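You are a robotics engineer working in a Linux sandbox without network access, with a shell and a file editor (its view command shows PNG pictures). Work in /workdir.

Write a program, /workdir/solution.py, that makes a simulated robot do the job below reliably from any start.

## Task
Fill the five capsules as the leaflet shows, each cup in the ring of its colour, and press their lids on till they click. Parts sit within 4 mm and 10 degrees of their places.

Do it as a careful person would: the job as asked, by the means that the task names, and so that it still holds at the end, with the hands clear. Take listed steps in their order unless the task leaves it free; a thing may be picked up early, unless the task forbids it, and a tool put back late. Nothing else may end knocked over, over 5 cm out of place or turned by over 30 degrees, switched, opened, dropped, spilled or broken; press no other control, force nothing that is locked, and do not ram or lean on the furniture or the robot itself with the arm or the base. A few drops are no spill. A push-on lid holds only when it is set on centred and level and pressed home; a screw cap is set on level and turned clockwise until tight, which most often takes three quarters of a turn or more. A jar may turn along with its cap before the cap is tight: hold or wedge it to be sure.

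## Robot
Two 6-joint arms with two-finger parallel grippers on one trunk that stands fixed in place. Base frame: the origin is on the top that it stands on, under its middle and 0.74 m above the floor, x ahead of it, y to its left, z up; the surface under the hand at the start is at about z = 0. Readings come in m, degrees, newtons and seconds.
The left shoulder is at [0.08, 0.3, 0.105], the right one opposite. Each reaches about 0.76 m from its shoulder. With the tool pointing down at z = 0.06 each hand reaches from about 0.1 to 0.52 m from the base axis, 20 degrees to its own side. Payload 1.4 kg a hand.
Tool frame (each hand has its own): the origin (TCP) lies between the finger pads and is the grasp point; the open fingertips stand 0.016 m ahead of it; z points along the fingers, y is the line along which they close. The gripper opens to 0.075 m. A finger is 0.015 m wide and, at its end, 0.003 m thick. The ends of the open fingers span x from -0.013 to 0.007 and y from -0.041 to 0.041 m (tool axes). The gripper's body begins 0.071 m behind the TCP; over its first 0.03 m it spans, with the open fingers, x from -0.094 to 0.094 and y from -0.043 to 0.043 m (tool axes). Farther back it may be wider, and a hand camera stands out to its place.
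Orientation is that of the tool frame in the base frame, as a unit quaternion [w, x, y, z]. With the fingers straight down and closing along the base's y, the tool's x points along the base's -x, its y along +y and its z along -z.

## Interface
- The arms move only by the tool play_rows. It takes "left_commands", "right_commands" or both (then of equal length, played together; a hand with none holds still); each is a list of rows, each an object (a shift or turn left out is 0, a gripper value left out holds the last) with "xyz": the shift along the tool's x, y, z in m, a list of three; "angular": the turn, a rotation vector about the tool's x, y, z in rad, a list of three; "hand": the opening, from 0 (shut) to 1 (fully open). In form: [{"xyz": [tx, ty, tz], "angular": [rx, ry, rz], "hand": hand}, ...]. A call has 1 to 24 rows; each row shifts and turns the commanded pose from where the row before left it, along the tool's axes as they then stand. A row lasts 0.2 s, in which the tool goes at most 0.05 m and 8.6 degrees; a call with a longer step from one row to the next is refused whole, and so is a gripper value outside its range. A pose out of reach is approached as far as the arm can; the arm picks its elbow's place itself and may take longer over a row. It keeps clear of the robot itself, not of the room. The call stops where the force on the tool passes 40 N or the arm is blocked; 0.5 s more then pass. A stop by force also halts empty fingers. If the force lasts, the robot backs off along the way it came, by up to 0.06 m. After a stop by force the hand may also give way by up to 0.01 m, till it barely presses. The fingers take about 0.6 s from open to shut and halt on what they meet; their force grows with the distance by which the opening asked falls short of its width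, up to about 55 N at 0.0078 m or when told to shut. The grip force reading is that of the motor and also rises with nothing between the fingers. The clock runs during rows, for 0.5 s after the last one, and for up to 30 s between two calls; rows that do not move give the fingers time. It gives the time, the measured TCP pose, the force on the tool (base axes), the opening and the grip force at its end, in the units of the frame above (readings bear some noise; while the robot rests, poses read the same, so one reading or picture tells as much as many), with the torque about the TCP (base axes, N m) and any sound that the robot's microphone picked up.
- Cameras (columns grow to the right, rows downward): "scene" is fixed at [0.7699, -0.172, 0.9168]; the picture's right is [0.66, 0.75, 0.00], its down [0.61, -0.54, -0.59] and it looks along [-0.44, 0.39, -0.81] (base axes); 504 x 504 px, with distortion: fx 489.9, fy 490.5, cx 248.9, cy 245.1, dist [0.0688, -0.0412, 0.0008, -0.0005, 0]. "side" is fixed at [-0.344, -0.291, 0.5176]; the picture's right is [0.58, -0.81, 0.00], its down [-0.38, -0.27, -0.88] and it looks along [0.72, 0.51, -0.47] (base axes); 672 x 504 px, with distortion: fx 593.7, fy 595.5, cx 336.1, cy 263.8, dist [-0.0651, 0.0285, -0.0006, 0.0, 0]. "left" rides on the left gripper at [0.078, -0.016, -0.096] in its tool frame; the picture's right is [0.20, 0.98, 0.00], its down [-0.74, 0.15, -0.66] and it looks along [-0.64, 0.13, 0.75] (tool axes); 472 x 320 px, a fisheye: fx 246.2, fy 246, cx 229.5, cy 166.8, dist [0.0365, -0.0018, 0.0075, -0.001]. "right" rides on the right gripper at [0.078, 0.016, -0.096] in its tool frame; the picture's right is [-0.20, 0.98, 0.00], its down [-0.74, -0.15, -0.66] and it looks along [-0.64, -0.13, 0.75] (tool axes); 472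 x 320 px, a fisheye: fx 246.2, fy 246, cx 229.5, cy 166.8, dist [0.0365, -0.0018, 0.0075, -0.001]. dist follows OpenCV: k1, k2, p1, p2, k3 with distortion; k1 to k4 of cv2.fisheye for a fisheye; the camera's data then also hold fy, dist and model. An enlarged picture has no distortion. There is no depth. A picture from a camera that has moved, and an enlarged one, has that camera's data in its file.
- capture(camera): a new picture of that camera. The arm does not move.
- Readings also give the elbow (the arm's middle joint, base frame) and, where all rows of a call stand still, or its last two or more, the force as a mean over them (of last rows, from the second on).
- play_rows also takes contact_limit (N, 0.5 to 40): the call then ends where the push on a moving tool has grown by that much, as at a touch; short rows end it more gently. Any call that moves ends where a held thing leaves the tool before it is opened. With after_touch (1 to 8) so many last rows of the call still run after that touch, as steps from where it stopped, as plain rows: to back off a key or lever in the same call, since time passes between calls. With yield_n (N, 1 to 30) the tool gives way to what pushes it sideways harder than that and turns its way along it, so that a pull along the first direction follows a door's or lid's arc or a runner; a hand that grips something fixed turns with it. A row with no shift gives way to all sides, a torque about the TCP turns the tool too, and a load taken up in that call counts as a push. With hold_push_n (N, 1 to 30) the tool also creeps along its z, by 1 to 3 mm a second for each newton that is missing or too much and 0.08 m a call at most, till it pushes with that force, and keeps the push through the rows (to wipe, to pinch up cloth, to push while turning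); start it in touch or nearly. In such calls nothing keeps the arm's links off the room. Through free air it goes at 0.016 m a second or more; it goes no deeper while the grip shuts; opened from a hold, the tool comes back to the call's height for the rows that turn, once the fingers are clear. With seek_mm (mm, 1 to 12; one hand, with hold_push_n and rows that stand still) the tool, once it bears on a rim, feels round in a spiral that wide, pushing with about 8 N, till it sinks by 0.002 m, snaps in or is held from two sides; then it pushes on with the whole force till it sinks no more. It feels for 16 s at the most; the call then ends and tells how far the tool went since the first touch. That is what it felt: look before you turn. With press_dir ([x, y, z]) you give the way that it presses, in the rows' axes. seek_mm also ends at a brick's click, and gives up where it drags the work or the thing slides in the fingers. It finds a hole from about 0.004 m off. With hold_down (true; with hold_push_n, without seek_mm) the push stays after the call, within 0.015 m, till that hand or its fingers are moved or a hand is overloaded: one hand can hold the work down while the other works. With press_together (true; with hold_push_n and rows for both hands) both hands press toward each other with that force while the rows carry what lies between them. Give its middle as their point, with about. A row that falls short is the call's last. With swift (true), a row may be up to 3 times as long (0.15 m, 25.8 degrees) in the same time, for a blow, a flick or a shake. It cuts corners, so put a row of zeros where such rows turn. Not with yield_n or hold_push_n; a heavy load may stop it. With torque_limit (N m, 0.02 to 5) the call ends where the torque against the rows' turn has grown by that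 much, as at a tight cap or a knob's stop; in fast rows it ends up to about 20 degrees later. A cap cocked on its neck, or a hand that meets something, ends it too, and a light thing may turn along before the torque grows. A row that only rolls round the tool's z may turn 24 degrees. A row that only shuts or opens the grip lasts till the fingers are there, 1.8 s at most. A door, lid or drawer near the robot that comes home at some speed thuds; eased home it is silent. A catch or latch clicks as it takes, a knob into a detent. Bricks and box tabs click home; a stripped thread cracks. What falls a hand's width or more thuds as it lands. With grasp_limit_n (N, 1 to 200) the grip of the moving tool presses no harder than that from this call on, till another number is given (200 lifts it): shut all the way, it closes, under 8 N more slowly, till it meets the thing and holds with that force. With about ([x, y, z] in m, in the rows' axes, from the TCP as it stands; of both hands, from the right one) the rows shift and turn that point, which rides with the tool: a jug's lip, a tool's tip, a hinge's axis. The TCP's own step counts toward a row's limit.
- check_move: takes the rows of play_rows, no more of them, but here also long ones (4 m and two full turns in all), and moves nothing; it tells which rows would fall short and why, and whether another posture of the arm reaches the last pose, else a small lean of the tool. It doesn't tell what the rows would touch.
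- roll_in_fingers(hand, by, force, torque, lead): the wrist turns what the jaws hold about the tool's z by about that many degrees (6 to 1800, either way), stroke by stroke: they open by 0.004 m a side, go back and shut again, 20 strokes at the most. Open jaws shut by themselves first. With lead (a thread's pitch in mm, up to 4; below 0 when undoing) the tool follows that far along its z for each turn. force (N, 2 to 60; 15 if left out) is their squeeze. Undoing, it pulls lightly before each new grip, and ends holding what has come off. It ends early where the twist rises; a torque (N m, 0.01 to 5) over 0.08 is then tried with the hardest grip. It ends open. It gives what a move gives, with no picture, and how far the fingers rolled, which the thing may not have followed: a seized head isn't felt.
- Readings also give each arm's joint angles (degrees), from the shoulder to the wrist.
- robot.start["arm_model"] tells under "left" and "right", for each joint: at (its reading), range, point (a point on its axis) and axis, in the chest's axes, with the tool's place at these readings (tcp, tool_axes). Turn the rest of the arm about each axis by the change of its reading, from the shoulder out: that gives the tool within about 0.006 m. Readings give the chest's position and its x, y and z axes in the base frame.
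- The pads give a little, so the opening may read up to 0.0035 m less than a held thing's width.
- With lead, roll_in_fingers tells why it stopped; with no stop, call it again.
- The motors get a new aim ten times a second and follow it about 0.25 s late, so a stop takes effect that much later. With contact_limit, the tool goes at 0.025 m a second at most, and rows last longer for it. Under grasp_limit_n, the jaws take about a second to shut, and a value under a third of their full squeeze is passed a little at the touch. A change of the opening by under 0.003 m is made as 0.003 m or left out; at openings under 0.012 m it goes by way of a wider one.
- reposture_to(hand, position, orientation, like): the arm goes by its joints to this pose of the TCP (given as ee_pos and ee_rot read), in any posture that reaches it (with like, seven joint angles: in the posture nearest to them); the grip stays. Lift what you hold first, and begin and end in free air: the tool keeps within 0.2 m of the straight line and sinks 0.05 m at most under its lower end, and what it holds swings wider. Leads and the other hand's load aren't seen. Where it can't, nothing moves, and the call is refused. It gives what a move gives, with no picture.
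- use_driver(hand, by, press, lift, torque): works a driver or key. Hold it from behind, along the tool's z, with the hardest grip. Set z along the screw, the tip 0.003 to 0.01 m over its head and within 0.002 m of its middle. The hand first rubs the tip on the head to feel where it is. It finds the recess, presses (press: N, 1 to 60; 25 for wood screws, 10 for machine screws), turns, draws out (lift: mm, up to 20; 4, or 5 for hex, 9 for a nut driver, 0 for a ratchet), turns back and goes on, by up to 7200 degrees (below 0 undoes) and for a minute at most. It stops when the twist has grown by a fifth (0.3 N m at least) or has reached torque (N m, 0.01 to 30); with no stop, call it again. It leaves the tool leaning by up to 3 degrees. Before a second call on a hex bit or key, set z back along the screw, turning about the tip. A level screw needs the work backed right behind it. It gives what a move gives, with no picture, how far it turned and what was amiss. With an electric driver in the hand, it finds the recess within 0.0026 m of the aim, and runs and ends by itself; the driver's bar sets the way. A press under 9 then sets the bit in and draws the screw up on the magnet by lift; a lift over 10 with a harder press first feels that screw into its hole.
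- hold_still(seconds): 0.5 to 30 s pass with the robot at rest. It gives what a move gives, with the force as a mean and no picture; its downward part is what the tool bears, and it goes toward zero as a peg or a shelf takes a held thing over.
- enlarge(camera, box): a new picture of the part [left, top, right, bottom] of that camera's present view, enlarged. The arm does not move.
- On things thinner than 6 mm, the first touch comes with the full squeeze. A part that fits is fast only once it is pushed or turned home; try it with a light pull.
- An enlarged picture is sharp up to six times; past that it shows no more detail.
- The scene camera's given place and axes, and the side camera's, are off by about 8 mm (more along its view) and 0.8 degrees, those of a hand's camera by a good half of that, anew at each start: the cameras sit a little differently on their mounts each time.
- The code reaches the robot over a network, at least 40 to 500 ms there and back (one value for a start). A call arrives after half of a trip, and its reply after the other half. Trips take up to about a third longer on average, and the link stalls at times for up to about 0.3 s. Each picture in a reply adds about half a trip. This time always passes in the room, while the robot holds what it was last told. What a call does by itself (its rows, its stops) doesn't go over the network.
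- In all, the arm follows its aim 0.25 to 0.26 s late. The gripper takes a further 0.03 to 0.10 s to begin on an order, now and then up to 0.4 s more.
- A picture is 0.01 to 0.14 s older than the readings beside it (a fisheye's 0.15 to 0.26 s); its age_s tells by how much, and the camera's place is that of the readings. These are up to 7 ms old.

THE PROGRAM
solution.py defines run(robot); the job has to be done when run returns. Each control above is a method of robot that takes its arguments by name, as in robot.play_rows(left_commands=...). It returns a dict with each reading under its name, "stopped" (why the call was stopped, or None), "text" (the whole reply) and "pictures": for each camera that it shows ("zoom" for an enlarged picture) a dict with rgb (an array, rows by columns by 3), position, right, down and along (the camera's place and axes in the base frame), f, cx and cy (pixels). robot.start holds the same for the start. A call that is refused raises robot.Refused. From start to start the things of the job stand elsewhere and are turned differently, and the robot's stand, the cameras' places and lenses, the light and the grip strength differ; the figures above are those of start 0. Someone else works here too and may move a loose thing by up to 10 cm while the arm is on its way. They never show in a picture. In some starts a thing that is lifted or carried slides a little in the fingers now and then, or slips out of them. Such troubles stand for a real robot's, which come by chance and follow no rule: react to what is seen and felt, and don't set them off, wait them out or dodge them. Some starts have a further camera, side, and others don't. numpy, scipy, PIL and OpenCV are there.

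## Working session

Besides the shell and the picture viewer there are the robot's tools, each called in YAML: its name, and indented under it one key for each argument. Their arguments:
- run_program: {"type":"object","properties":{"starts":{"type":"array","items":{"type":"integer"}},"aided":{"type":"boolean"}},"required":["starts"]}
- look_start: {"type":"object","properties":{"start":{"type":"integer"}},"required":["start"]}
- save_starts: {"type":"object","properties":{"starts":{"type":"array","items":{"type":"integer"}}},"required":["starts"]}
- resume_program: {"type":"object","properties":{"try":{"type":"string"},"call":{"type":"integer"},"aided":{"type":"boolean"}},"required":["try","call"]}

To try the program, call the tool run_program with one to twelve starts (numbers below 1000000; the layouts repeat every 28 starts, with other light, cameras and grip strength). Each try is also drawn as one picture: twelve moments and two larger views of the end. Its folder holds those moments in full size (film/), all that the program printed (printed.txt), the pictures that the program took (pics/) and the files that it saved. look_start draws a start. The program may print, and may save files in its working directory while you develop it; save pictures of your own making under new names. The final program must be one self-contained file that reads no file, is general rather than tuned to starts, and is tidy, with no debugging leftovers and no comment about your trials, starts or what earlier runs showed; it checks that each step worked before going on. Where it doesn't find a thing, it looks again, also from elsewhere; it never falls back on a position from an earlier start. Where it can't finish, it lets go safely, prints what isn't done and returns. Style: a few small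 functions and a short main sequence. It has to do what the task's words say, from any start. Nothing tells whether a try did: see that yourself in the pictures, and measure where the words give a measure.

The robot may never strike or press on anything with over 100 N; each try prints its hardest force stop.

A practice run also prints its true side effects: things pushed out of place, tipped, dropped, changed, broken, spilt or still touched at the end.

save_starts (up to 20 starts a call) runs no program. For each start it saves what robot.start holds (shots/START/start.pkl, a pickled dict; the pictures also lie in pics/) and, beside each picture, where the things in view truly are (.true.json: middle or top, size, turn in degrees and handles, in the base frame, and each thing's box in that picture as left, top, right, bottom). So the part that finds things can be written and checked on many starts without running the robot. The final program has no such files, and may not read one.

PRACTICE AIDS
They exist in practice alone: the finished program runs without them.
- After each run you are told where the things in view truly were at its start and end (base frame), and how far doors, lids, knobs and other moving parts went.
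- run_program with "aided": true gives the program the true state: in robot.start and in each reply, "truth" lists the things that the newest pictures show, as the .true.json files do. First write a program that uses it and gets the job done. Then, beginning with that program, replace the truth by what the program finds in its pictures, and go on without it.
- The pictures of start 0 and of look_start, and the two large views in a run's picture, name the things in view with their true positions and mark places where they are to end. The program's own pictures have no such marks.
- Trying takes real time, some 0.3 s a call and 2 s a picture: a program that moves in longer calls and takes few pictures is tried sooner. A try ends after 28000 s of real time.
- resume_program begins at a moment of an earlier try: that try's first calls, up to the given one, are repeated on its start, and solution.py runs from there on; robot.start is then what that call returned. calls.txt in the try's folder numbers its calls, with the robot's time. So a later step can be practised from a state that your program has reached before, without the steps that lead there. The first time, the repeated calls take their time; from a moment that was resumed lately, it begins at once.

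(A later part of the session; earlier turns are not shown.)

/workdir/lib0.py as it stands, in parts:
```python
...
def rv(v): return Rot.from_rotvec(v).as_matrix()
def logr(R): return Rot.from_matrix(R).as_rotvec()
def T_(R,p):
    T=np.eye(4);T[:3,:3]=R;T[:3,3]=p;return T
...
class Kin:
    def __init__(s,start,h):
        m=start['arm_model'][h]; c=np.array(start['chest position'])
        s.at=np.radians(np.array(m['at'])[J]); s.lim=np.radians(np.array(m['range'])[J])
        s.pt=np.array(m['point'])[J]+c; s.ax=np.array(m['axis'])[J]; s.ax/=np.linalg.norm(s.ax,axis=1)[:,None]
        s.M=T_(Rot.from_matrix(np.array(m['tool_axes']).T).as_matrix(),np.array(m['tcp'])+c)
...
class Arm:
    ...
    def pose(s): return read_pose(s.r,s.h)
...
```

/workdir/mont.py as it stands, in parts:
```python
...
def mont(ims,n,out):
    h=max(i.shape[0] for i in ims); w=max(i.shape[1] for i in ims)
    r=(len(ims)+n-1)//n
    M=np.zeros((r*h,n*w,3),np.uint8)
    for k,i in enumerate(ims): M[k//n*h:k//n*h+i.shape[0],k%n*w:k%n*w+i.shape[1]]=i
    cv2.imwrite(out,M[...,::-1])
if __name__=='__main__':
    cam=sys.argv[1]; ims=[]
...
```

View /workdir/v/a.png

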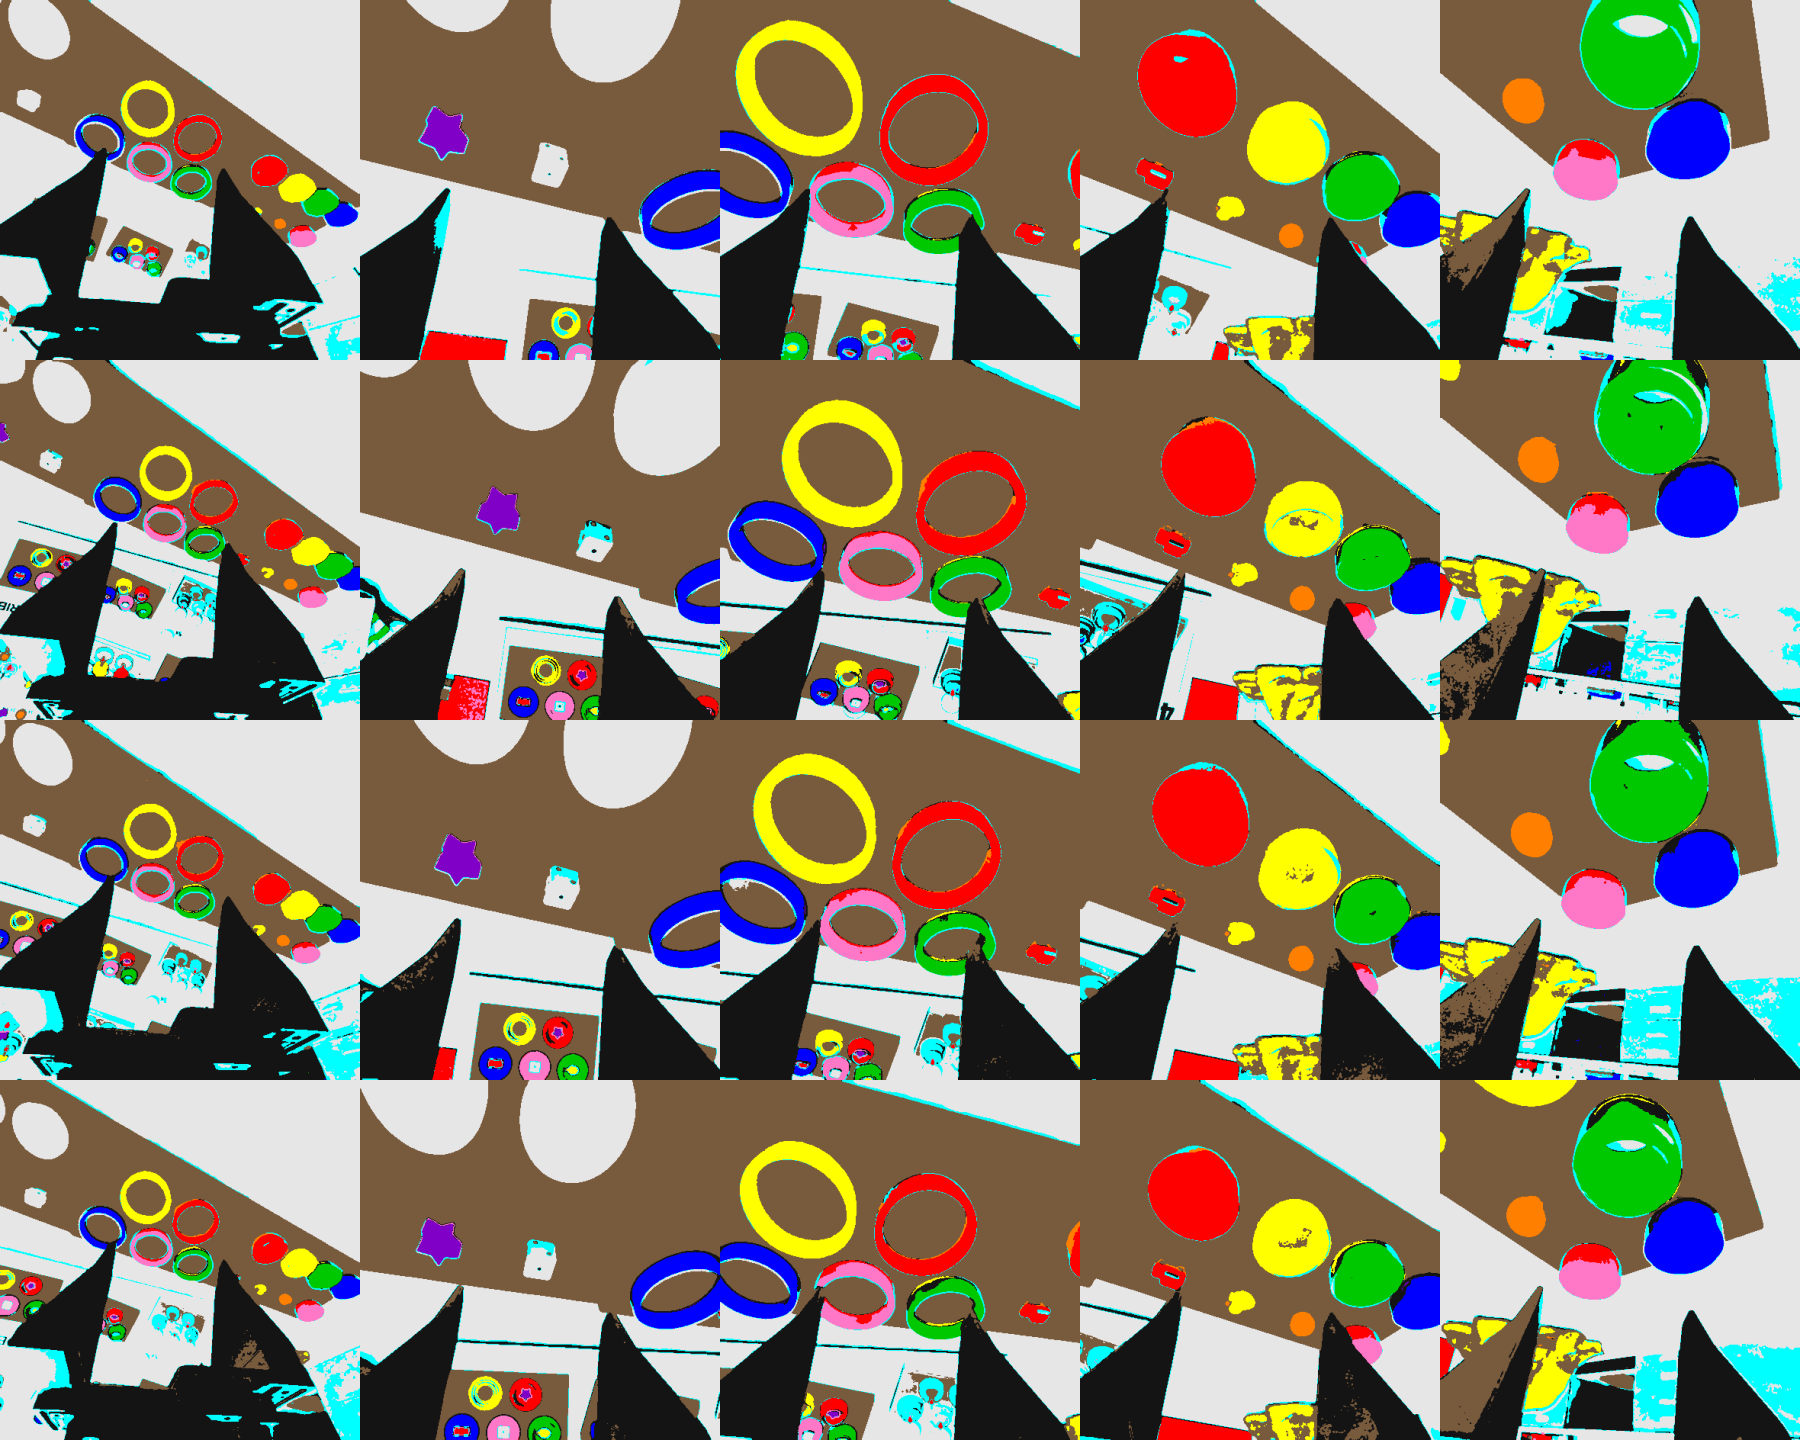

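View /workdir/v/b.png

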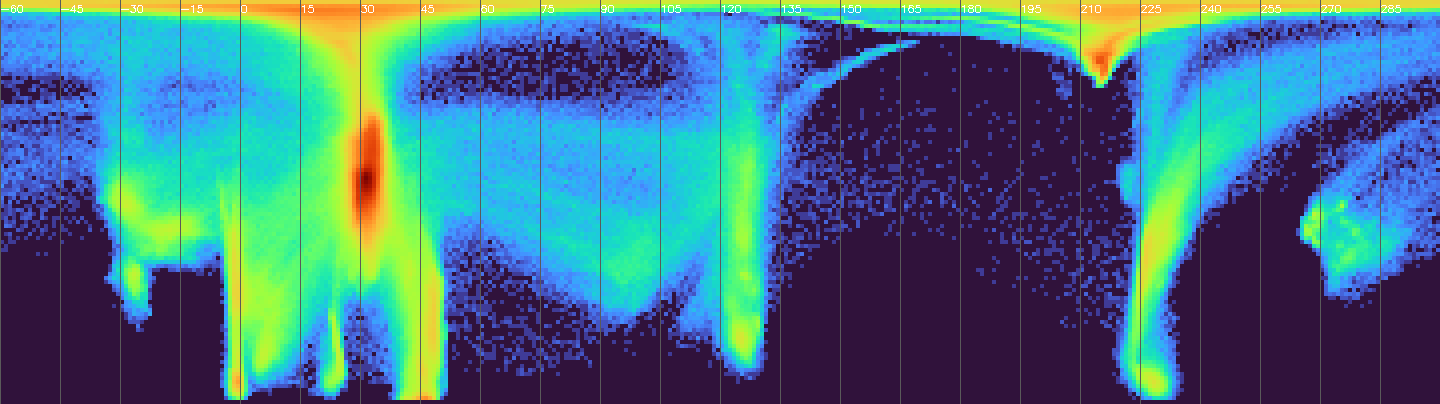

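```bash
cd /workdir; cat > vis0.py <<'E'
import numpy as np, cv2
from scipy.ndimage import map_coordinates
from lib0 import rv,logr,T_
HUES={'red':(-4.5,13,.45),'orange':(14,28,.72),'yellow':(38,57,.5),'green':(62,150,.25),'blue':(218,256,.3),'purple':(258,305,.42),'pink':(-42,-4.5,.25),'wood':(18,38,.22)}
class Pic:
    def __init__(s,shot,white):
        s.rgb=shot['rgb']
        s.img=cv2.GaussianBlur(s.rgb.astype(np.float32),(0,0),0.8)/white/255
        h,sat,v=cv2.split(cv2.cvtColor(s.img,cv2.COLOR_RGB2HSV))
        s.mask={n:(((h-a)%360<b-a)&(sat>c)&(v>.04)).astype(np.float32) for n,(a,b,c) in HUES.items()}
        s.mask['white']=((sat<.25)&(v>.24)).astype(np.float32)
        s.mask['dark']=((sat<.45)&(v<.3)).astype(np.float32)
        s.f=shot['f'];s.c=np.array([shot['cx'],shot['cy']])
        R=np.array([shot['right'],shot['down'],shot['along']]).T
        s.read=T_(rv(logr(R)),shot['position']);s.pose=s.read.copy()
    def cam(s,P): return (P-s.pose[:3,3])@s.pose[:3,:3]
    def project(s,P):
        X=s.cam(P);return X[...,:2]/np.maximum(X[...,2:],1e-3)*s.f+s.c
def lathe(profile,n=40,at=(0,0,0),sq=1):
    a=np.arange(n)*2*np.pi/n
    return np.vstack([np.c_[r*np.cos(a),sq*r*np.sin(a),np.full(n,z)] for r,z in profile])/1000+np.array(at)/1000
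def tf(T,P): return P@T[:3,:3].T+T[:3,3]
def inside(poly,uv,margin=0):
    e=np.roll(poly,-1,0)-poly;n=np.c_[e[:,1],-e[:,0]]/(np.linalg.norm(e,axis=1)[:,None]+1e-9)
    return ((uv@n.T-(poly*n).sum(1)).max(1))<margin
def hull(pic,P,step=5):
    """returns idx a,b,frac of samples, normals, polygon"""
    uv=pic.project(P);i=cv2.convexHull(uv.astype(np.float32),returnPoints=False)[:,0];j=np.roll(i,-1)
    e=uv[j]-uv[i];L=np.linalg.norm(e,axis=1)+1e-9;c=np.r_[0,np.cumsum(L)]
    t=np.arange(step/2,c[-1],max(step,c[-1]/150));k=np.searchsorted(c,t)-1
    return i[k],j[k],((t-c[k])/L[k])[:,None],np.c_[e[k,1],-e[k,0]]/L[k,None],uv[i]
def sample(img,xy):
    return cv2.remap(img,xy[...,0].astype(np.float32),xy[...,1].astype(np.float32),cv2.INTER_LINEAR,borderMode=cv2.BORDER_REPLICATE)
def edges(pic,uv,n,colour,kind,reach):
    t=np.arange(-reach-3,reach+3.01,0.5)
    xy=uv[:,None]+t[None,:,None]*n[:,None]
    side=np.c_[-n[:,1],n[:,0]][:,None]
    I=sum(sample(pic.img,xy+k*side) for k in(-1.2,0,1.2))/3;m=sample(pic.mask[colour],xy)
    d=(I[:,8:-4]-I[:,4:-8])/(0.06+0.5*(I[:,8:-4]+I[:,4:-8]).mean(2,keepdims=True))
    if kind=='mouth': g=np.maximum(-d.mean(2),0)*1.7*(m[:,:-12]>.5)
    else: g=np.linalg.norm(d,axis=2)
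    gate=np.ones_like(g) if kind=='mouth' else m[:,:-12]*(1-m[:,12:])
    k=np.argmax(g*gate,1);r=np.arange(len(k));k1=np.clip(k,1,g.shape[1]-2)
    a,b,c=g[r,k1-1],g[r,k1],g[r,k1+1]
    ok=(k==k1)&(b>=a)&(b>=c)&(b*gate[r,k1]>0.12)
    return t[6:-6][k1]+0.25*(a-c)/np.minimum(a-2*b+c,-1e-6),ok
E
cat > shapefit.py <<'E'
import pickle,json,sys
from vis0 import *
from lib0 import read_pose,Kin
from scipy.optimize import least_squares
from scipy.sparse import lil_matrix
np.set_printoptions(precision=2,suppress=True,linewidth=170)
P0=dict(ro=28.5,ri=25.2,rz0=21,rz1=35,rzi=33.5,px=68,py0=-30,py1=30,
  cR=24,cs=23,cn=22,cnz=28,ct=21,ci=20,cz0=11,
  lR0=23.5,lz0=0.5,lR1=22.8,lz1=11,lR2=20,lz2=18,lR3=13,lz3=23,lz4=24.5,bR=12,bz=11.5)
def shapes(p):
    rings={'green':(-p['px'],p['py1']),'pink':(0,p['py1']),'blue':(p['px'],p['py1']),'red':(-p['px']/2,p['py0']),'yellow':(p['px']/2,p['py0'])}
    S={}
    S['capsule holder']=[(c,'out',lathe([(p['ro'],p['rz0']),(p['ro'],p['rz1'])],at=(*xy,0))) for c,xy in rings.items()]+[(c,'hole',lathe([(p['ri'],z)],at=(*xy,0))) for c,xy in rings.items() for z in(p['rz0'],p['rzi'])]
    for c in rings:
        S[c+' capsule cup']=[(c,'out',lathe([(14,0),(19,2),(22.5,6),(p['cR'],p['cz0']),(p['cR'],p['cs'])])),(c,'out',lathe([(p['cn'],p['cs']),(p['cn'],p['cnz']),(p['ct'],29)])),(c,'mouth',lathe([(p['ci'],29)]))]
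    from scipy.interpolate import CubicSpline
    pr=np.array([(p['lR1'],p['lz1']),(p['lR2'],p['lz2']),(p['lR3'],p['lz3']),(0,p['lz4'])])
    dome=CubicSpline([0,.7,1.5,2.8],pr)(np.linspace(0,2.8,12))
    S['clear capsule lid']=[('white','out',lathe([(p['lR0'],p['lz0']),*dome]))]
    S['bouncy ball']=[('orange','out',lathe([(p['bR']*np.sin(a),p['bz']-p['bR']*np.cos(a)) for a in np.linspace(0,np.pi,20)]))]
    return S
# exact layout in board frame
Hc=np.array([0.368,0.1412]);Ry=rv([0,0,np.radians(-135)])
def truth(s):
    T=json.load(open(f'shots/{s}/pics/000_scene.true.json'))['things']
    return [(t['name'],T_(Ry,[*t['centre'][:2],0.006])) for t in T]
def contour(pic,bodies,S,skip=()):
    items=[]
    for bi,(nm,T) in enumerate(bodies):
        for pi,(c,kind,P) in enumerate(S.get(nm,[])):
            W=tf(T,P);X=pic.cam(W)
            if X[:,2].min()<0.03: continue
            i,j,fr,n,poly=hull(pic,W)
            if poly.max(0).min()<0 or poly.min(0).max()>472: continue
            items.append(dict(bi=bi,pi=pi,c=c,kind=kind,i=i,j=j,fr=fr,n=n if kind=='out' else -n,poly=poly,W=W[i]*(1-fr)+W[j]*fr,dist=np.linalg.norm(X.mean(0)),nm=nm))
    for a in items:
        uv=pic.project(a['W']);ok=(uv.min(1)>6)&(uv.max(1)<465)
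        for b in items:
            if b is a: continue
            same=a['bi']==b['bi'] and a['c']==b['c']
            if same:
                if a['kind']=='out' and b['kind']=='out': ok&=~inside(b['poly'],uv,0.5)
                if a['kind']=='hole' and b['kind']=='hole': ok&=inside(b['poly'],uv,-0.5)
            elif b['kind']=='out' and b['dist']<a['dist']+0.01: ok&=~inside(b['poly'],uv,3)
        if 'cup' in a['nm']: ok&=a['W'][:,2]>0.006+0.0105
        ok&=sample(pic.fing,uv[None])[0]<0.5
        for k in('i','j','fr','n','W'):a[k]=a[k][ok]
    return [a for a in items if len(a['W'])]
def fingers(pic):
    m=cv2.morphologyEx((pic.mask['dark']).astype(np.uint8),cv2.MORPH_OPEN,np.ones((5,5)))
    n,l,st,_=cv2.connectedComponentsWithStats(m);M=np.isin(l,[k for k in range(1,n) if st[k,4]>1500 and (st[k,1]+st[k,3]>465 or st[k,0]<3)])
    return cv2.dilate(M.astype(np.float32),np.ones((11,11)))
def coarse(pic,bodies,S):
    for it in range(2):
        acc=0
        for c in ('red','yellow','green','blue','pink','white','orange'):
            M=np.zeros((472,472),np.float32)
            for a in contour(pic,bodies,S):
                if a['c']==c and a['kind']=='out': cv2.fillConvexPoly(M,a['poly'].astype(np.int32),1)
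            for a in contour(pic,bodies,S):
                if a['c']==c and a['kind']=='hole': cv2.fillConvexPoly(M,a['poly'].astype(np.int32),0)
            M=cv2.resize(M,(118,118),interpolation=cv2.INTER_AREA);M=M-cv2.GaussianBlur(M,(0,0),4)
            I=cv2.copyMakeBorder(cv2.resize(pic.mask[c],(118,118),interpolation=cv2.INTER_AREA),35,35,35,35,0)
            acc=acc+cv2.matchTemplate(I,M,cv2.TM_CCORR)
        y,x=np.unravel_index(acc.argmax(),acc.shape);d=(np.array([x,y])-35)*4
        u0=(np.array([236,200])-pic.c)/pic.f;a=np.r_[u0,1];b=np.r_[u0+d/pic.f,1];a/=np.linalg.norm(a);b/=np.linalg.norm(b)
        pic.pose[:3,:3]=pic.pose[:3,:3]@rv(np.cross(b,a))
def match(pic,bodies,S,reach):
    out=[]
    for a in contour(pic,bodies,S):
        if a['kind']=='mouth' and reach>6: continue
        uv=pic.project(a['W']);t,ok=edges(pic,uv,a['n'],a['c'],a['kind'],reach)
        a['uv']=uv+t[:,None]*a['n']
        for k in('i','j','fr','n','W','uv'):a[k]=a[k][ok]
        if ok.any(): out.append(a)
    return out
def track(pic,bodies,S,reaches=(30,30,20,20,12,12,6,6,3,3,3)):
    for reach in reaches:
        M=match(pic,bodies,S,reach)
        if not M: return None
        W,n,uv=(np.vstack([a[k] for a in M]) for k in('W','n','uv'))
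        for _ in range(3):
            X=pic.cam(W);r=((pic.project(W)-uv)*n).sum(1)
            g=pic.f/X[:,2:]*np.c_[n,-(n*X[:,:2]).sum(1)/X[:,2]]
            Jm=-np.c_[g,np.cross(X,g)];w=1/(1+(r/(reach/4))**2)
            d=-np.linalg.solve(Jm.T@(Jm*w[:,None])+np.diag([1e4]*3+[1e3]*3),Jm.T@(w*r))
            pic.pose=pic.pose@T_(rv(d[3:]),d[:3])
    return np.median(np.abs(r)),len(r)
def draw(pic,bodies,S,z=1):
    I=cv2.resize((255*(pic.rgb/255.)**.7).astype(np.uint8),None,fx=z,fy=z,interpolation=cv2.INTER_CUBIC)
    for a in contour(pic,bodies,S):
        for u in pic.project(a['W']): cv2.circle(I,tuple(((u+.5)*z-.5).round().astype(int)),1,(0,255,255),-1)
    return I
def load(run,s,tags):
    L=pickle.load(open(f'runs/{run}_start{s}/log.pkl','rb'))
    f=[p for t,p,r in (L if run!='006' else pickle.load(open(f'runs/005_start{s}/log.pkl','rb'))) if t=='f'][0]
    w=np.median(f['rgb'][:150].reshape(-1,3),0);w=(w/w.mean()).astype(np.float32)
    out=[]
    for t,p,r in L:
        if t in tags:
            pic=Pic(p,w);pic.fing=fingers(pic);pic.r=r;pic.tag=t;pic.s=s;out.append(pic)
    return out
if __name__=='__main__':
    S=shapes(P0);from mont import mont
    pics=[];ims=[]
    for run,s,tags in [('005',21,'w'),('006',21,'w')]+[('007',s,'w') for s in (1,7,9,13,14,19,22)]:
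        B=truth(1)
        for pic in load(run,s,tags):
            coarse(pic,B,S);q=track(pic,B,S)
            D=np.linalg.inv(pic.read)@pic.pose
            print(run,s,q,D[:3,3]*1000,np.degrees(logr(D[:3,:3])))
            pic.q=q;pics.append(pic)
            if s==13: ims.append(draw(pic,B,S))
    mont(ims,3,'v/a.png');pickle.dump([(p.pose,p.q) for p in pics],open('poses.pkl','wb'))
E
time python3 shapefit.py | awk 'NR<32'
```

```text
005 21 (np.float64(0.7932592974094272), 236) [16.95  3.09  2.21] [ 3.98 -3.78 -2.09]
005 21 (np.float64(0.6910213414371523), 267) [11.73 -5.61  2.01] [ 1.18 -2.9  -2.24]
005 21 (np.float64(1.1013150095939825), 191) [8.81 2.71 4.6 ] [ 3.83 -2.62 -0.33]
005 21 (np.float64(0.8615195446689372), 271) [ 9.83 -3.78  2.08] [ 1.64 -1.61  0.45]
005 21 (np.float64(0.9248398566751507), 454) [9.89 4.55 5.81] [ 4.47 -0.72  1.22]
005 21 (np.float64(0.7438021085631819), 358) [14.57  1.88  3.41] [ 4.29 -2.03 -0.24]
005 21 (np.float64(0.7442689590221494), 368) [11.93 -1.32  3.04] [ 4.08 -1.71  0.25]
005 21 (np.float64(0.8779307813405312), 277) [15.52  0.46  4.16] [ 4.1  -0.16  1.76]
005 21 (np.float64(0.7757694062184797), 214) [17.36 -0.88  1.49] [ 3.68 -0.37  1.3 ]
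005 21 (np.float64(0.703666633928357), 220) [18.11 -7.44 -0.05] [ 2.41 -0.34  1.27]
005 21 (np.float64(0.8082631260326886), 248) [16.97 -1.17  3.89] [3.42 0.47 2.13]
005 21 (np.float64(0.9096838569823458), 197) [16.2  -9.2   3.88] [2.16 0.8  2.49]
006 21 (np.float64(0.46266640129675807), 113) [ 3.41 -8.58  8.7 ] [ 0.48 -2.23 -2.74]
006 21 (np.float64(0.5920961140359036), 180) [11.91 -8.81  3.12] [ 1.88 -1.83 -0.94]
006 21 (np.float64(0.34438859787680165), 96) [15.57 -9.47  3.26] [ 2.35 -0.42  1.4 ]
006 21 (np.float64(0.6089385060433795), 128) [ 22.43 -10.52  -0.68] [ 0.41 -1.71  0.87]
006 21 (np.float64(0.6269280076552384), 222) [ 5.1  -0.44  6.78] [ 4.2  -1.27 -0.6 ]
006 21 (np.float64(0.7822063021421312), 217) [ 1.43 -4.88  7.86] [ 5.3  -0.07  1.76]
006 21 (np.float64(0.7970703597123512), 148) [ 1.65 -4.84  5.92] [3.84 0.1  1.02]
007 1 (np.float64(1.0178308846311852), 187) [-25.82 -23.01  -3.09] [-4.84  0.31 -2.19]
007 1 (np.float64(0.5434815726501465), 107) [-41.37  14.73  32.94] [17.41  5.96  3.93]
007 1 (np.float64(0.9230678946864947), 491) [-11.86 -11.2   -5.38] [-3.47  0.53 -1.43]
007 1 (np.float64(0.8164991928935046), 532) [ -7.38 -17.22  -6.93] [-3.53 -1.15 -2.67]
007 1 (np.float64(0.8014355304428709), 257) [  3.17 -22.04 -13.01] [-7.91 -1.23 -3.03]
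007 1 (np.float64(0.7003169828892608), 218) [ -1.86  -5.77 -11.94] [-4.   -0.11 -1.48]
007 7 (np.float64(0.5396662519517229), 180) [-25.36 -14.96   0.78] [-8.17  2.43  2.1 ]
007 7 (np.float64(0.26063381117064977), 87) [-12.55  -9.47  -1.15] [-6.42 -0.5   0.09]
007 7 (np.float64(0.9812783985466862), 492) [-15.99   1.46  -1.81] [-3.01  2.61  2.95]
007 7 (np.float64(0.8650849188427895), 439) [-14.32  -5.94  -3.22] [-4.25  1.08  1.72]
007 7 (np.float64(0.9195976675693273), 266) [ -1.74 -14.29 -11.39] [-7.98  0.43  0.17]
007 7 (np.float64(0.6817428884182138), 207) [ -6.14   2.62 -11.06] [-3.35  0.76  2.14]
real	0m24.037s
user	0m22.512s
sys	0m1.266s
```

View /workdir/v/a.png

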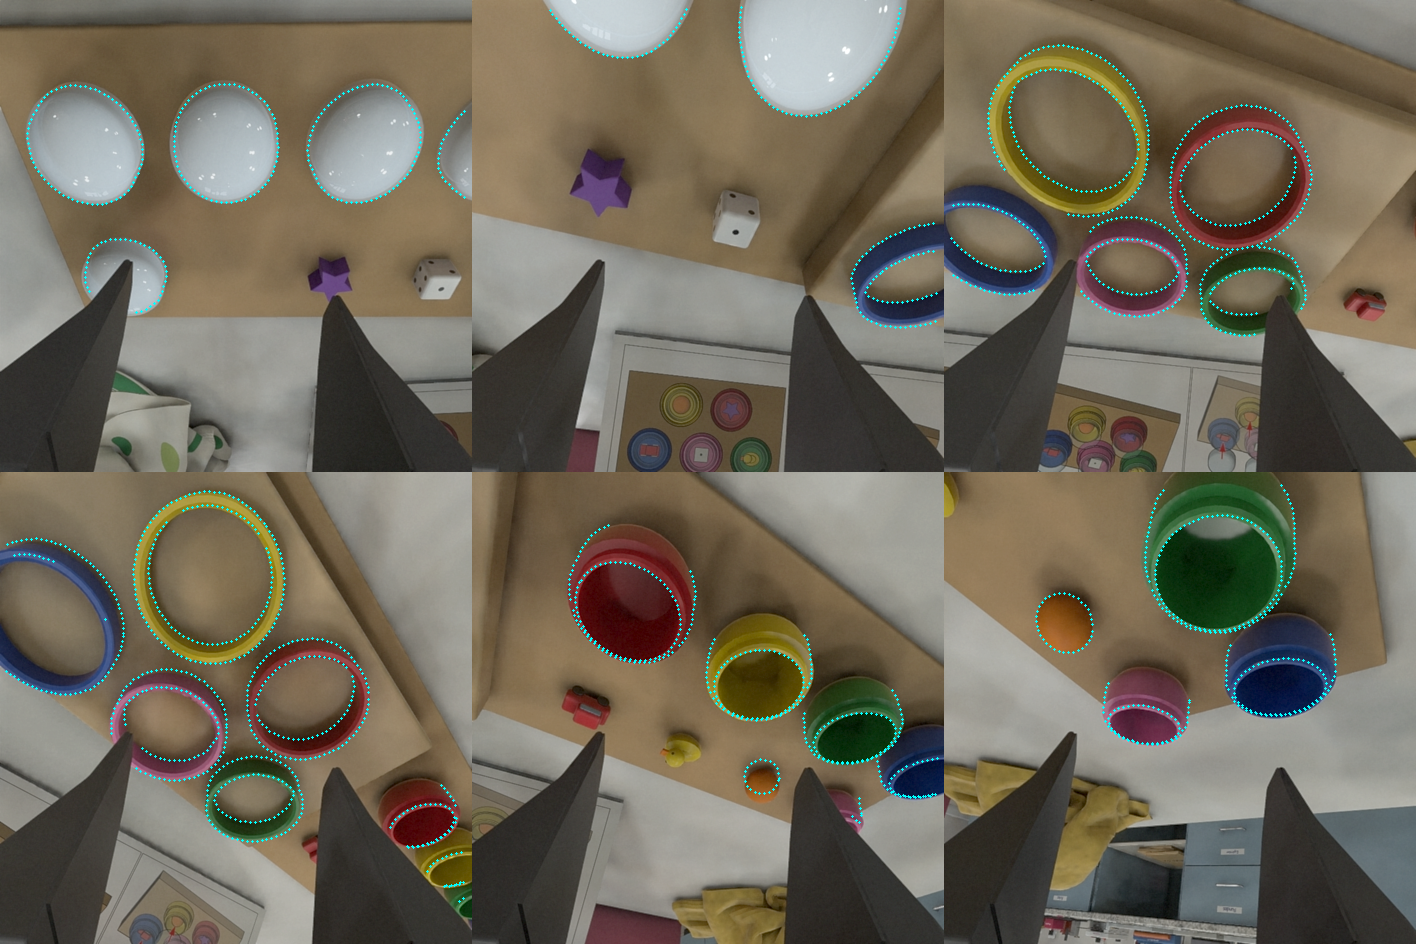

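```bash
cd /workdir; cat > ba.py <<'E'
from shapefit import *
import shapefit
Hc=np.array([0.3678,0.1413,0.006])
def layout():
    def at(x,y): return T_(Ry,Hc+Ry@np.array([x,y,0])/1000)
    B=[('capsule holder',at(0,0)),('pink capsule cup',at(-343,38)),('clear capsule lid',at(343,38)),('bouncy ball',at(-281,38)),('toy duck',at(-219,38)),('toy car',at(-157,38)),('toy die',at(157,38)),('star eraser',at(219,38))]
    for i,c in enumerate(('red','yellow','green','blue')):
        B+=[(c+' capsule cup',at(-157-62*i,-38)),('clear capsule lid',at(157+62*i,-38))]
    return B
def ba(pics,B,p,keys,shapes,reach):
    S=shapes(p);Ms=[match(pic,B,S,reach) for pic in pics];n=len(keys)
    Ss=[shapes({**p,k:p[k]+0.01}) for k in keys]
    H=np.zeros((n,n));g=np.zeros(n);st=[];allr=[]
    for pic,M in zip(pics,Ms):
        def pts(S): return np.vstack([tf(B[a['bi']][1],S[a['nm']][a['pi']][2][a['i']]*(1-a['fr'])+S[a['nm']][a['pi']][2][a['j']]*a['fr']) for a in M])
        W,nn,uv=(np.vstack([a[k] for a in M]) for k in('W','n','uv'))
        X=pic.cam(W);u0=pic.project(W);r=((u0-uv)*nn).sum(1);allr.append(r)
        gg=pic.f/X[:,2:]*np.c_[nn,-(nn*X[:,:2]).sum(1)/X[:,2]];Jc=-np.c_[gg,np.cross(X,gg)]
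        Js=np.array([((pic.project(pts(s))-u0)*nn).sum(1)/0.01 for s in Ss]).T
        w=1/(1+(r/(reach/4))**2)
        Hc_=np.linalg.inv(Jc.T@(Jc*w[:,None])+np.diag([1e4]*3+[1e3]*3));C=Jc.T@(Js*w[:,None]);gc=Jc.T@(w*r)
        H+=Js.T@(Js*w[:,None])-C.T@Hc_@C;g+=Js.T@(w*r)-C.T@Hc_@gc;st.append((Hc_,C,gc))
    d=-np.linalg.solve(H+np.eye(n)*20,g)
    for pic,(Hc_,C,gc) in zip(pics,st):
        e=-Hc_@(gc+C@d);pic.pose=pic.pose@T_(rv(e[3:]),e[:3])
    for k,x in zip(keys,d):p[k]+=x
    return np.median(np.abs(np.concatenate(allr)))
def getpics(B,S):
    pics=[]
    for run,s,tags in [('005',21,'wn'),('006',21,'wn')]+[('007',s,'w') for s in (7,9,13,14,19,22)]:
        for k,pic in enumerate(load(run,s,tags)):
            if run=='006' and pic.r['left_ee_pos'][0]<0.3: continue
            if pic.tag=='w': coarse(pic,B,S);q=track(pic,B,S);last=pic
            else: pic.pose=last.pose.copy();q=track(pic,B,S,(4,3,3)) if pic.f<1000 else (0,0)
            if q and q[1]>90 or pic.f>1000: pics.append(pic)
    return pics
if __name__=='__main__':
    B=layout();p=dict(P0);pics=[x for x in getpics(B,shapes(p)) if x.f<1000]
    keys=[k for k in p if k not in('rz1','lz0')]
    for reach in (8,8,6,6,4,4,3,3,3,3,3,3):
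        e=ba(pics,B,p,keys,shapes,reach)
    print(e,{k:round(float(v),2) for k,v in p.items()})
    from mont import mont
    mont([draw(x,B,shapes(p),1.4) for x in [pics[i] for i in (3,9,21,23,25,27)]],3,'v/a.png')
    pickle.dump((p,[(x.s,x.tag,x.read,x.pose,x.r) for x in pics]),open('poses.pkl','wb'))
E
time python3 ba.py
```

```text
0.2163395135991995 {'ro': 28.34, 'ri': 24.51, 'rz0': 22.63, 'rz1': 35.0, 'rzi': 33.79, 'px': 67.87, 'py0': -30.05, 'py1': 31.92, 'cR': 23.91, 'cs': 24.19, 'cn': 22.9, 'cnz': 25.75, 'ct': 18.97, 'ci': 18.78, 'cz0': 12.83, 'lR0': 24.09, 'lz0': 0.5, 'lR1': 24.06, 'lz1': 12.05, 'lR2': 21.06, 'lz2': 18.85, 'lR3': 13.23, 'lz3': 23.19, 'lz4': 24.48, 'bR': 11.88, 'bz': 11.23}
real	0m31.128s
user	0m30.096s
sys	0m1.118s
```

View /workdir/v/a.png

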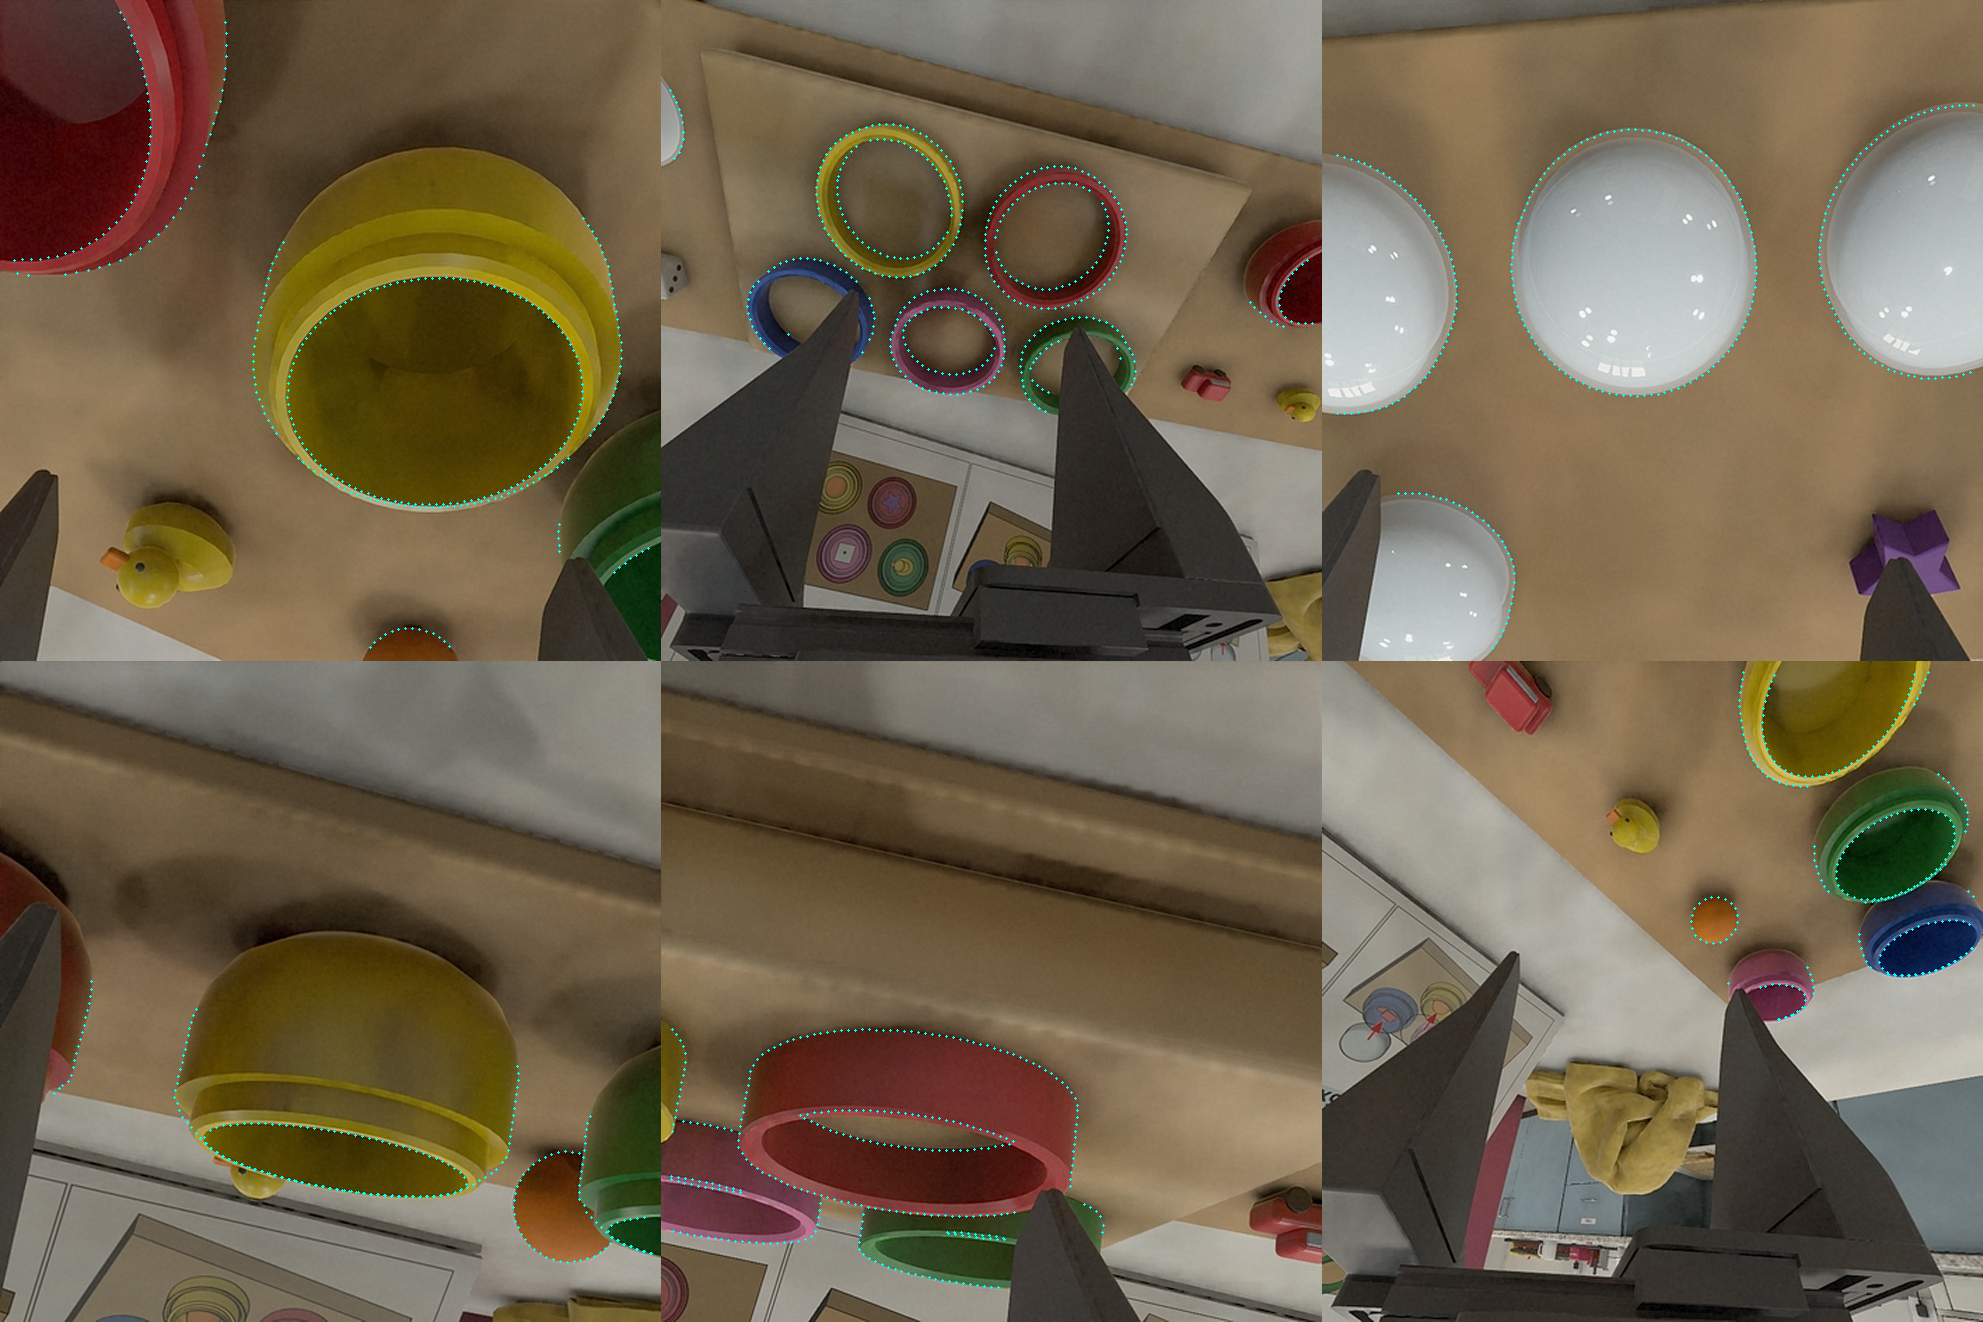

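```bash
cd /workdir; cat > t1.py <<'E'
from ba import *
B=layout();p=dict(P0);p.update(lR0=24.3,lR1=24.3,lz1=12,lR2=21.3,lz2=19.5,lR3=13.3,lz3=24.2,lz4=26,ro=28.4,ri=24.5,rz0=22.7,py1=32,ci=18.8,cn=21.5,ct=20.5,cs=24,cz0=13)
S=shapes(p);rows=[]
for s in (0,1,9,13,19,22):
    pic=load('007',s,'w')[0];coarse(pic,B,S);track(pic,B,S)
    C=[a for a in contour(pic,B,S) if 'lid' in a['nm']];a=max(C,key=lambda a:len(a['W']))
    uv=pic.project(a['W']);t=np.arange(-12,12,0.25);xy=uv[:,None]+t[None,:,None]*a['n'][:,None]
    I=sample(pic.img,xy);G=np.linalg.norm(np.gradient(I,axis=1),axis=2)*4/(0.06+I.mean(2))
    rows.append(np.vstack([cv2.resize((I*255).clip(0,255).astype(np.uint8),(288,300),interpolation=0),cv2.resize(np.dstack([(G*700).clip(0,255).astype(np.uint8)]*3),(288,300),interpolation=0)]))
    print(pic.f/a['dist']/1000)
cv2.imwrite('v/a.png',np.hstack(rows)[...,::-1])
E
python3 t1.py
```

```text
2.065566999783286
2.12616838248534
2.0844954847715593
2.013753075277312
2.0199587609980605
2.0424987178969896
```

View /workdir/v/a.png

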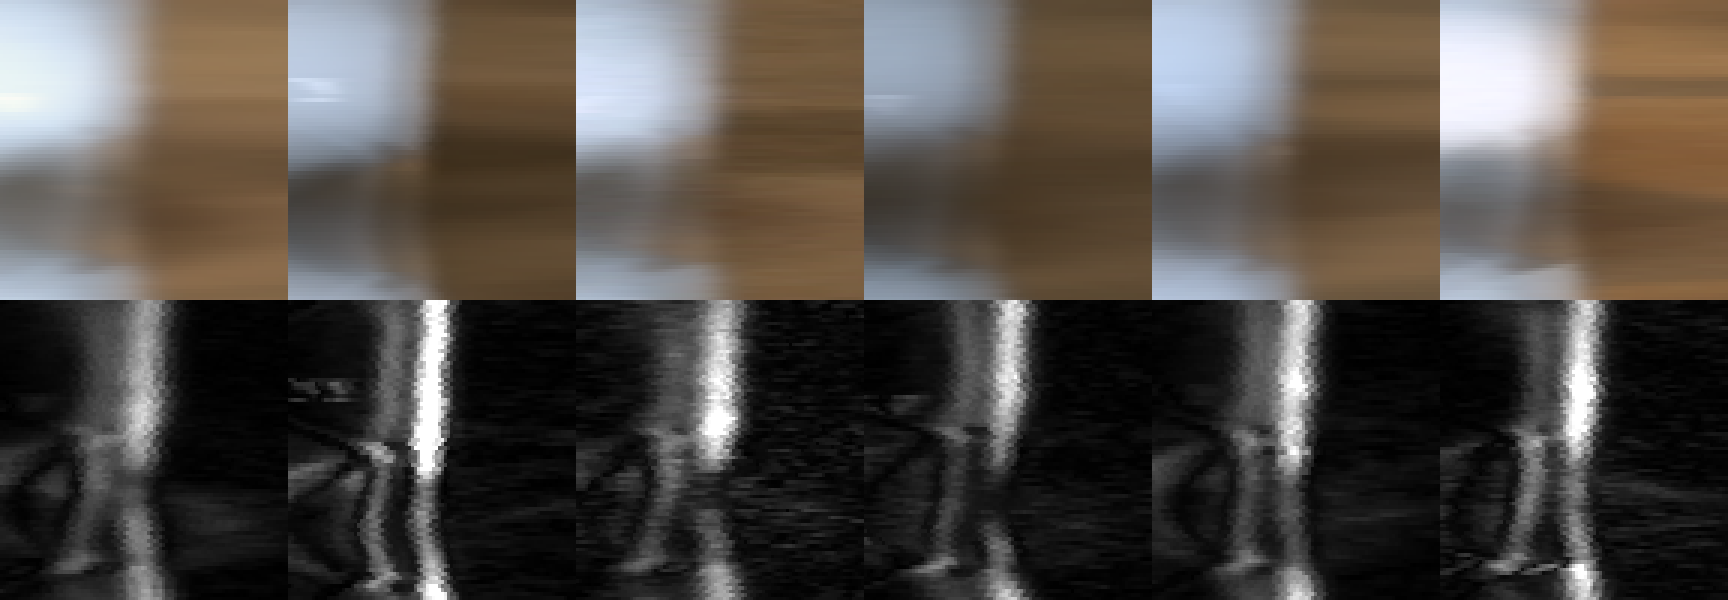

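```bash
cd /workdir; python3 - <<'E'
s=open('vis0.py').read()
s=s[:s.index('def edges')]+'''def edges(pic,uv,n,colour,kind,reach,scale=0):
    band=int(round(2*0.0015*scale)) if kind=='shell' else 0
    t=np.arange(-2*reach-6-band,2*reach+7)/2
    xy=uv[:,None]+t[None,:,None]*n[:,None]
    side=np.c_[-n[:,1],n[:,0]][:,None]
    I=sum(sample(pic.img,xy+k*side) for k in(-1.2,0,1.2))/3;m=sample(pic.mask[colour],xy)
    d=(I[:,8:-4]-I[:,4:-8])/(0.06+0.5*(I[:,8:-4]+I[:,4:-8]).mean(2,keepdims=True))
    N=4*reach+1
    if kind=='mouth': g=np.maximum(-d.mean(2),0)*1.7;score=g*m[:,:N]
    else:
        G=np.linalg.norm(d,axis=2);g=G[:,band:]
        score=(g+(0.5*G[:,:N] if band else 0))*m[:,:N]*(1-m[:,-N:]*(0.5 if band else 1))
    k=np.argmax(score,1);r=np.arange(len(k));k1=np.clip(k,1,N-2)
    if band:
        for _ in range(2): k1=np.clip(k1+(g[r,k1+1]>g[r,k1])*1-(g[r,k1-1]>g[r,k1]),1,N-2)
    a,b,c=g[r,k1-1],g[r,k1],g[r,k1+1]
    ok=(b>=a)&(b>=c)&(b>0.1)&(score[r,k]>0.1)
    return k1/2-reach+0.25*(a-c)/np.minimum(a-2*b+c,-1e-6),ok
def box(size,at,r=1.0):
    s=np.array([(x,y,z) for x in(-1,1) for y in(-1,1) for z in(-1,1)])
    e=np.array([(1,0,0),(0,1,0),(0,0,1),(.707,.707,0),(.707,0,.707),(0,.707,.707),(.577,.577,.577)])
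    return ((s[:,None]*(np.array(size)/2-r+r*e)).reshape(-1,3)+at)/1000
def ball(r,at): return lathe([(r*np.sin(a),-r*np.cos(a)) for a in np.linspace(0,np.pi,14)],24,at)
'''
open('vis0.py','w').write(s)
s=open('shapefit.py').read()
s=s.replace("('white','out',lathe([(p['lR0']","('white','out',lathe([(p['lR0']")
s=s.replace("t,ok=edges(pic,uv,a['n'],a['c'],a['kind'],reach)","t,ok=edges(pic,uv,a['n'],a['c'],'shell' if 'lid' in a['nm'] else a['kind'],reach,pic.f/a['dist'])")
s=s.replace("    return S\n","""    S['toy die']=[('white','out',box([p['dw'],p['dw'],p['dh']],(0,0,p['dh']/2),p['dr']))]
    S['toy car']=[('red','out',box([p['kl'],p['kw'],p['kz1']-p['kz0']],(p['kx'],0,(p['kz1']+p['kz0'])/2))),('red','out',box([p['kcl'],p['kcw'],p['kz2']-8],(p['kcx'],0,(p['kz2']+8)/2)))]
    S['toy duck']=[('yellow','out',lathe([(p['uR0'],0),(p['uR1'],p['uz1']),(p['uR2'],p['uz2'])],20,(p['ux'],0,0),p['usq'])),('yellow','out',ball(p['uh'],(p['uhx'],0,p['uhz'])))]
    S['star eraser']=[('purple','out',np.array([(r*np.cos(np.radians(90+72*k+a)),r*np.sin(np.radians(90+72*k+a))+p['sy'],z) for r,a in((0,0),(p['si'],-36),(p['so'],0),(p['si'],36)) for z in(0,p['sh'])])/1000) for k in range(5)]
    return S
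""",1)
s=s.replace("def shapes(p):","""P0.update(lR0=24.3,lR1=24.3,lz1=12,lR2=21.3,lz2=19.5,lR3=13.3,lz3=24.2,lz4=26,ro=28.4,ri=24.5,rz0=22.7,py1=32,ci=18.8,cn=21.5,ct=20.5,cs=24,cz0=13,
 dw=18,dh=18,dr=1.5,kl=25,kw=12.5,kz0=3,kz1=10,kx=0,kcl=13,kcw=11,kz2=16,kcx=-2,uR0=8,uR1=11,uz1=5.5,uR2=6,uz2=11,ux=0,usq=.82,uh=5.5,uhx=4,uhz=16.5,si=6.5,so=13.6,sh=15,sy=0)
def shapes(p):""")
open('shapefit.py','w').write(s)
s=open('ba.py').read()
s=s.replace("np.diag([1e4]*3+[1e3]*3))","np.diag([1e4]*3+[1e3]*3)*(1 if pic.f<1000 else 1e9))")
s=s.replace("for pic,M in zip(pics,Ms):","for pic,M in zip(pics,Ms):\n        if not M: st.append((np.zeros((6,6)),np.zeros((6,n)),np.zeros(6)));continue")
s=s.replace("    for k,x in zip(keys,d)","    for pic in pics:\n        if pic.f>1000: pic.pose=pic.last.pose.copy()\n    for k,x in zip(keys,d)")
s=s.replace("else: pic.pose=last.pose.copy();","else: pic.last=last;pic.pose=last.pose.copy();")
s=s.replace("pics=[x for x in getpics(B,shapes(p)) if x.f<1000]","pics=getpics(B,shapes(p))").replace("('rz1','lz0')","('rz1','lz0','cn','ct')").replace("(8,8,6,6,4,4,3,3,3,3,3,3)","(6,6,4,4,3,3,3,3,3,3)")
s=s.replace("mont([draw(x,B,shapes(p),1.4) for x in [pics[i] for i in (3,9,21,23,25,27)]],3,'v/a.png')","mont([draw(x,B,shapes(p),1) for x in [x for x in pics if x.f>1000]+[x for x in pics if x.s==21 and x.tag=='n' and x.r['left_ee_pos'][0]<.3][1:4]],3,'v/a.png')")
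open('ba.py','w').write(s)
E
time python3 ba.py
```

```text
0.2053337096909104 {'ro': 28.36, 'ri': 24.52, 'rz0': 22.59, 'rz1': 35.0, 'rzi': 33.76, 'px': 67.9, 'py0': -30.09, 'py1': 31.93, 'cR': 23.92, 'cs': 24.31, 'cn': 21.5, 'cnz': 27.74, 'ct': 20.5, 'ci': 18.83, 'cz0': 13.0, 'lR0': 24.12, 'lz0': 0.5, 'lR1': 24.04, 'lz1': 12.23, 'lR2': 20.94, 'lz2': 18.96, 'lR3': 12.88, 'lz3': 23.6, 'lz4': 26.05, 'bR': 11.87, 'bz': 11.64, 'dw': 18.17, 'dh': 18.4, 'dr': 2.09, 'kl': 24.44, 'kw': 12.01, 'kz0': 3.92, 'kz1': 10.39, 'kx': -0.1, 'kcl': 13.4, 'kcw': 11.3, 'kz2': 16.29, 'kcx': -2.1, 'uR0': 7.11, 'uR1': 11.57, 'uz1': 4.45, 'uR2': 7.77, 'uz2': 12.78, 'ux': -0.3, 'usq': 0.79, 'uh': 5.75, 'uhx': 4.6, 'uhz': 17.09, 'si': 6.67, 'so': 13.06, 'sh': 14.28, 'sy': 0.22}
real	0m41.385s
user	0m47.631s
sys	0m1.144s
```

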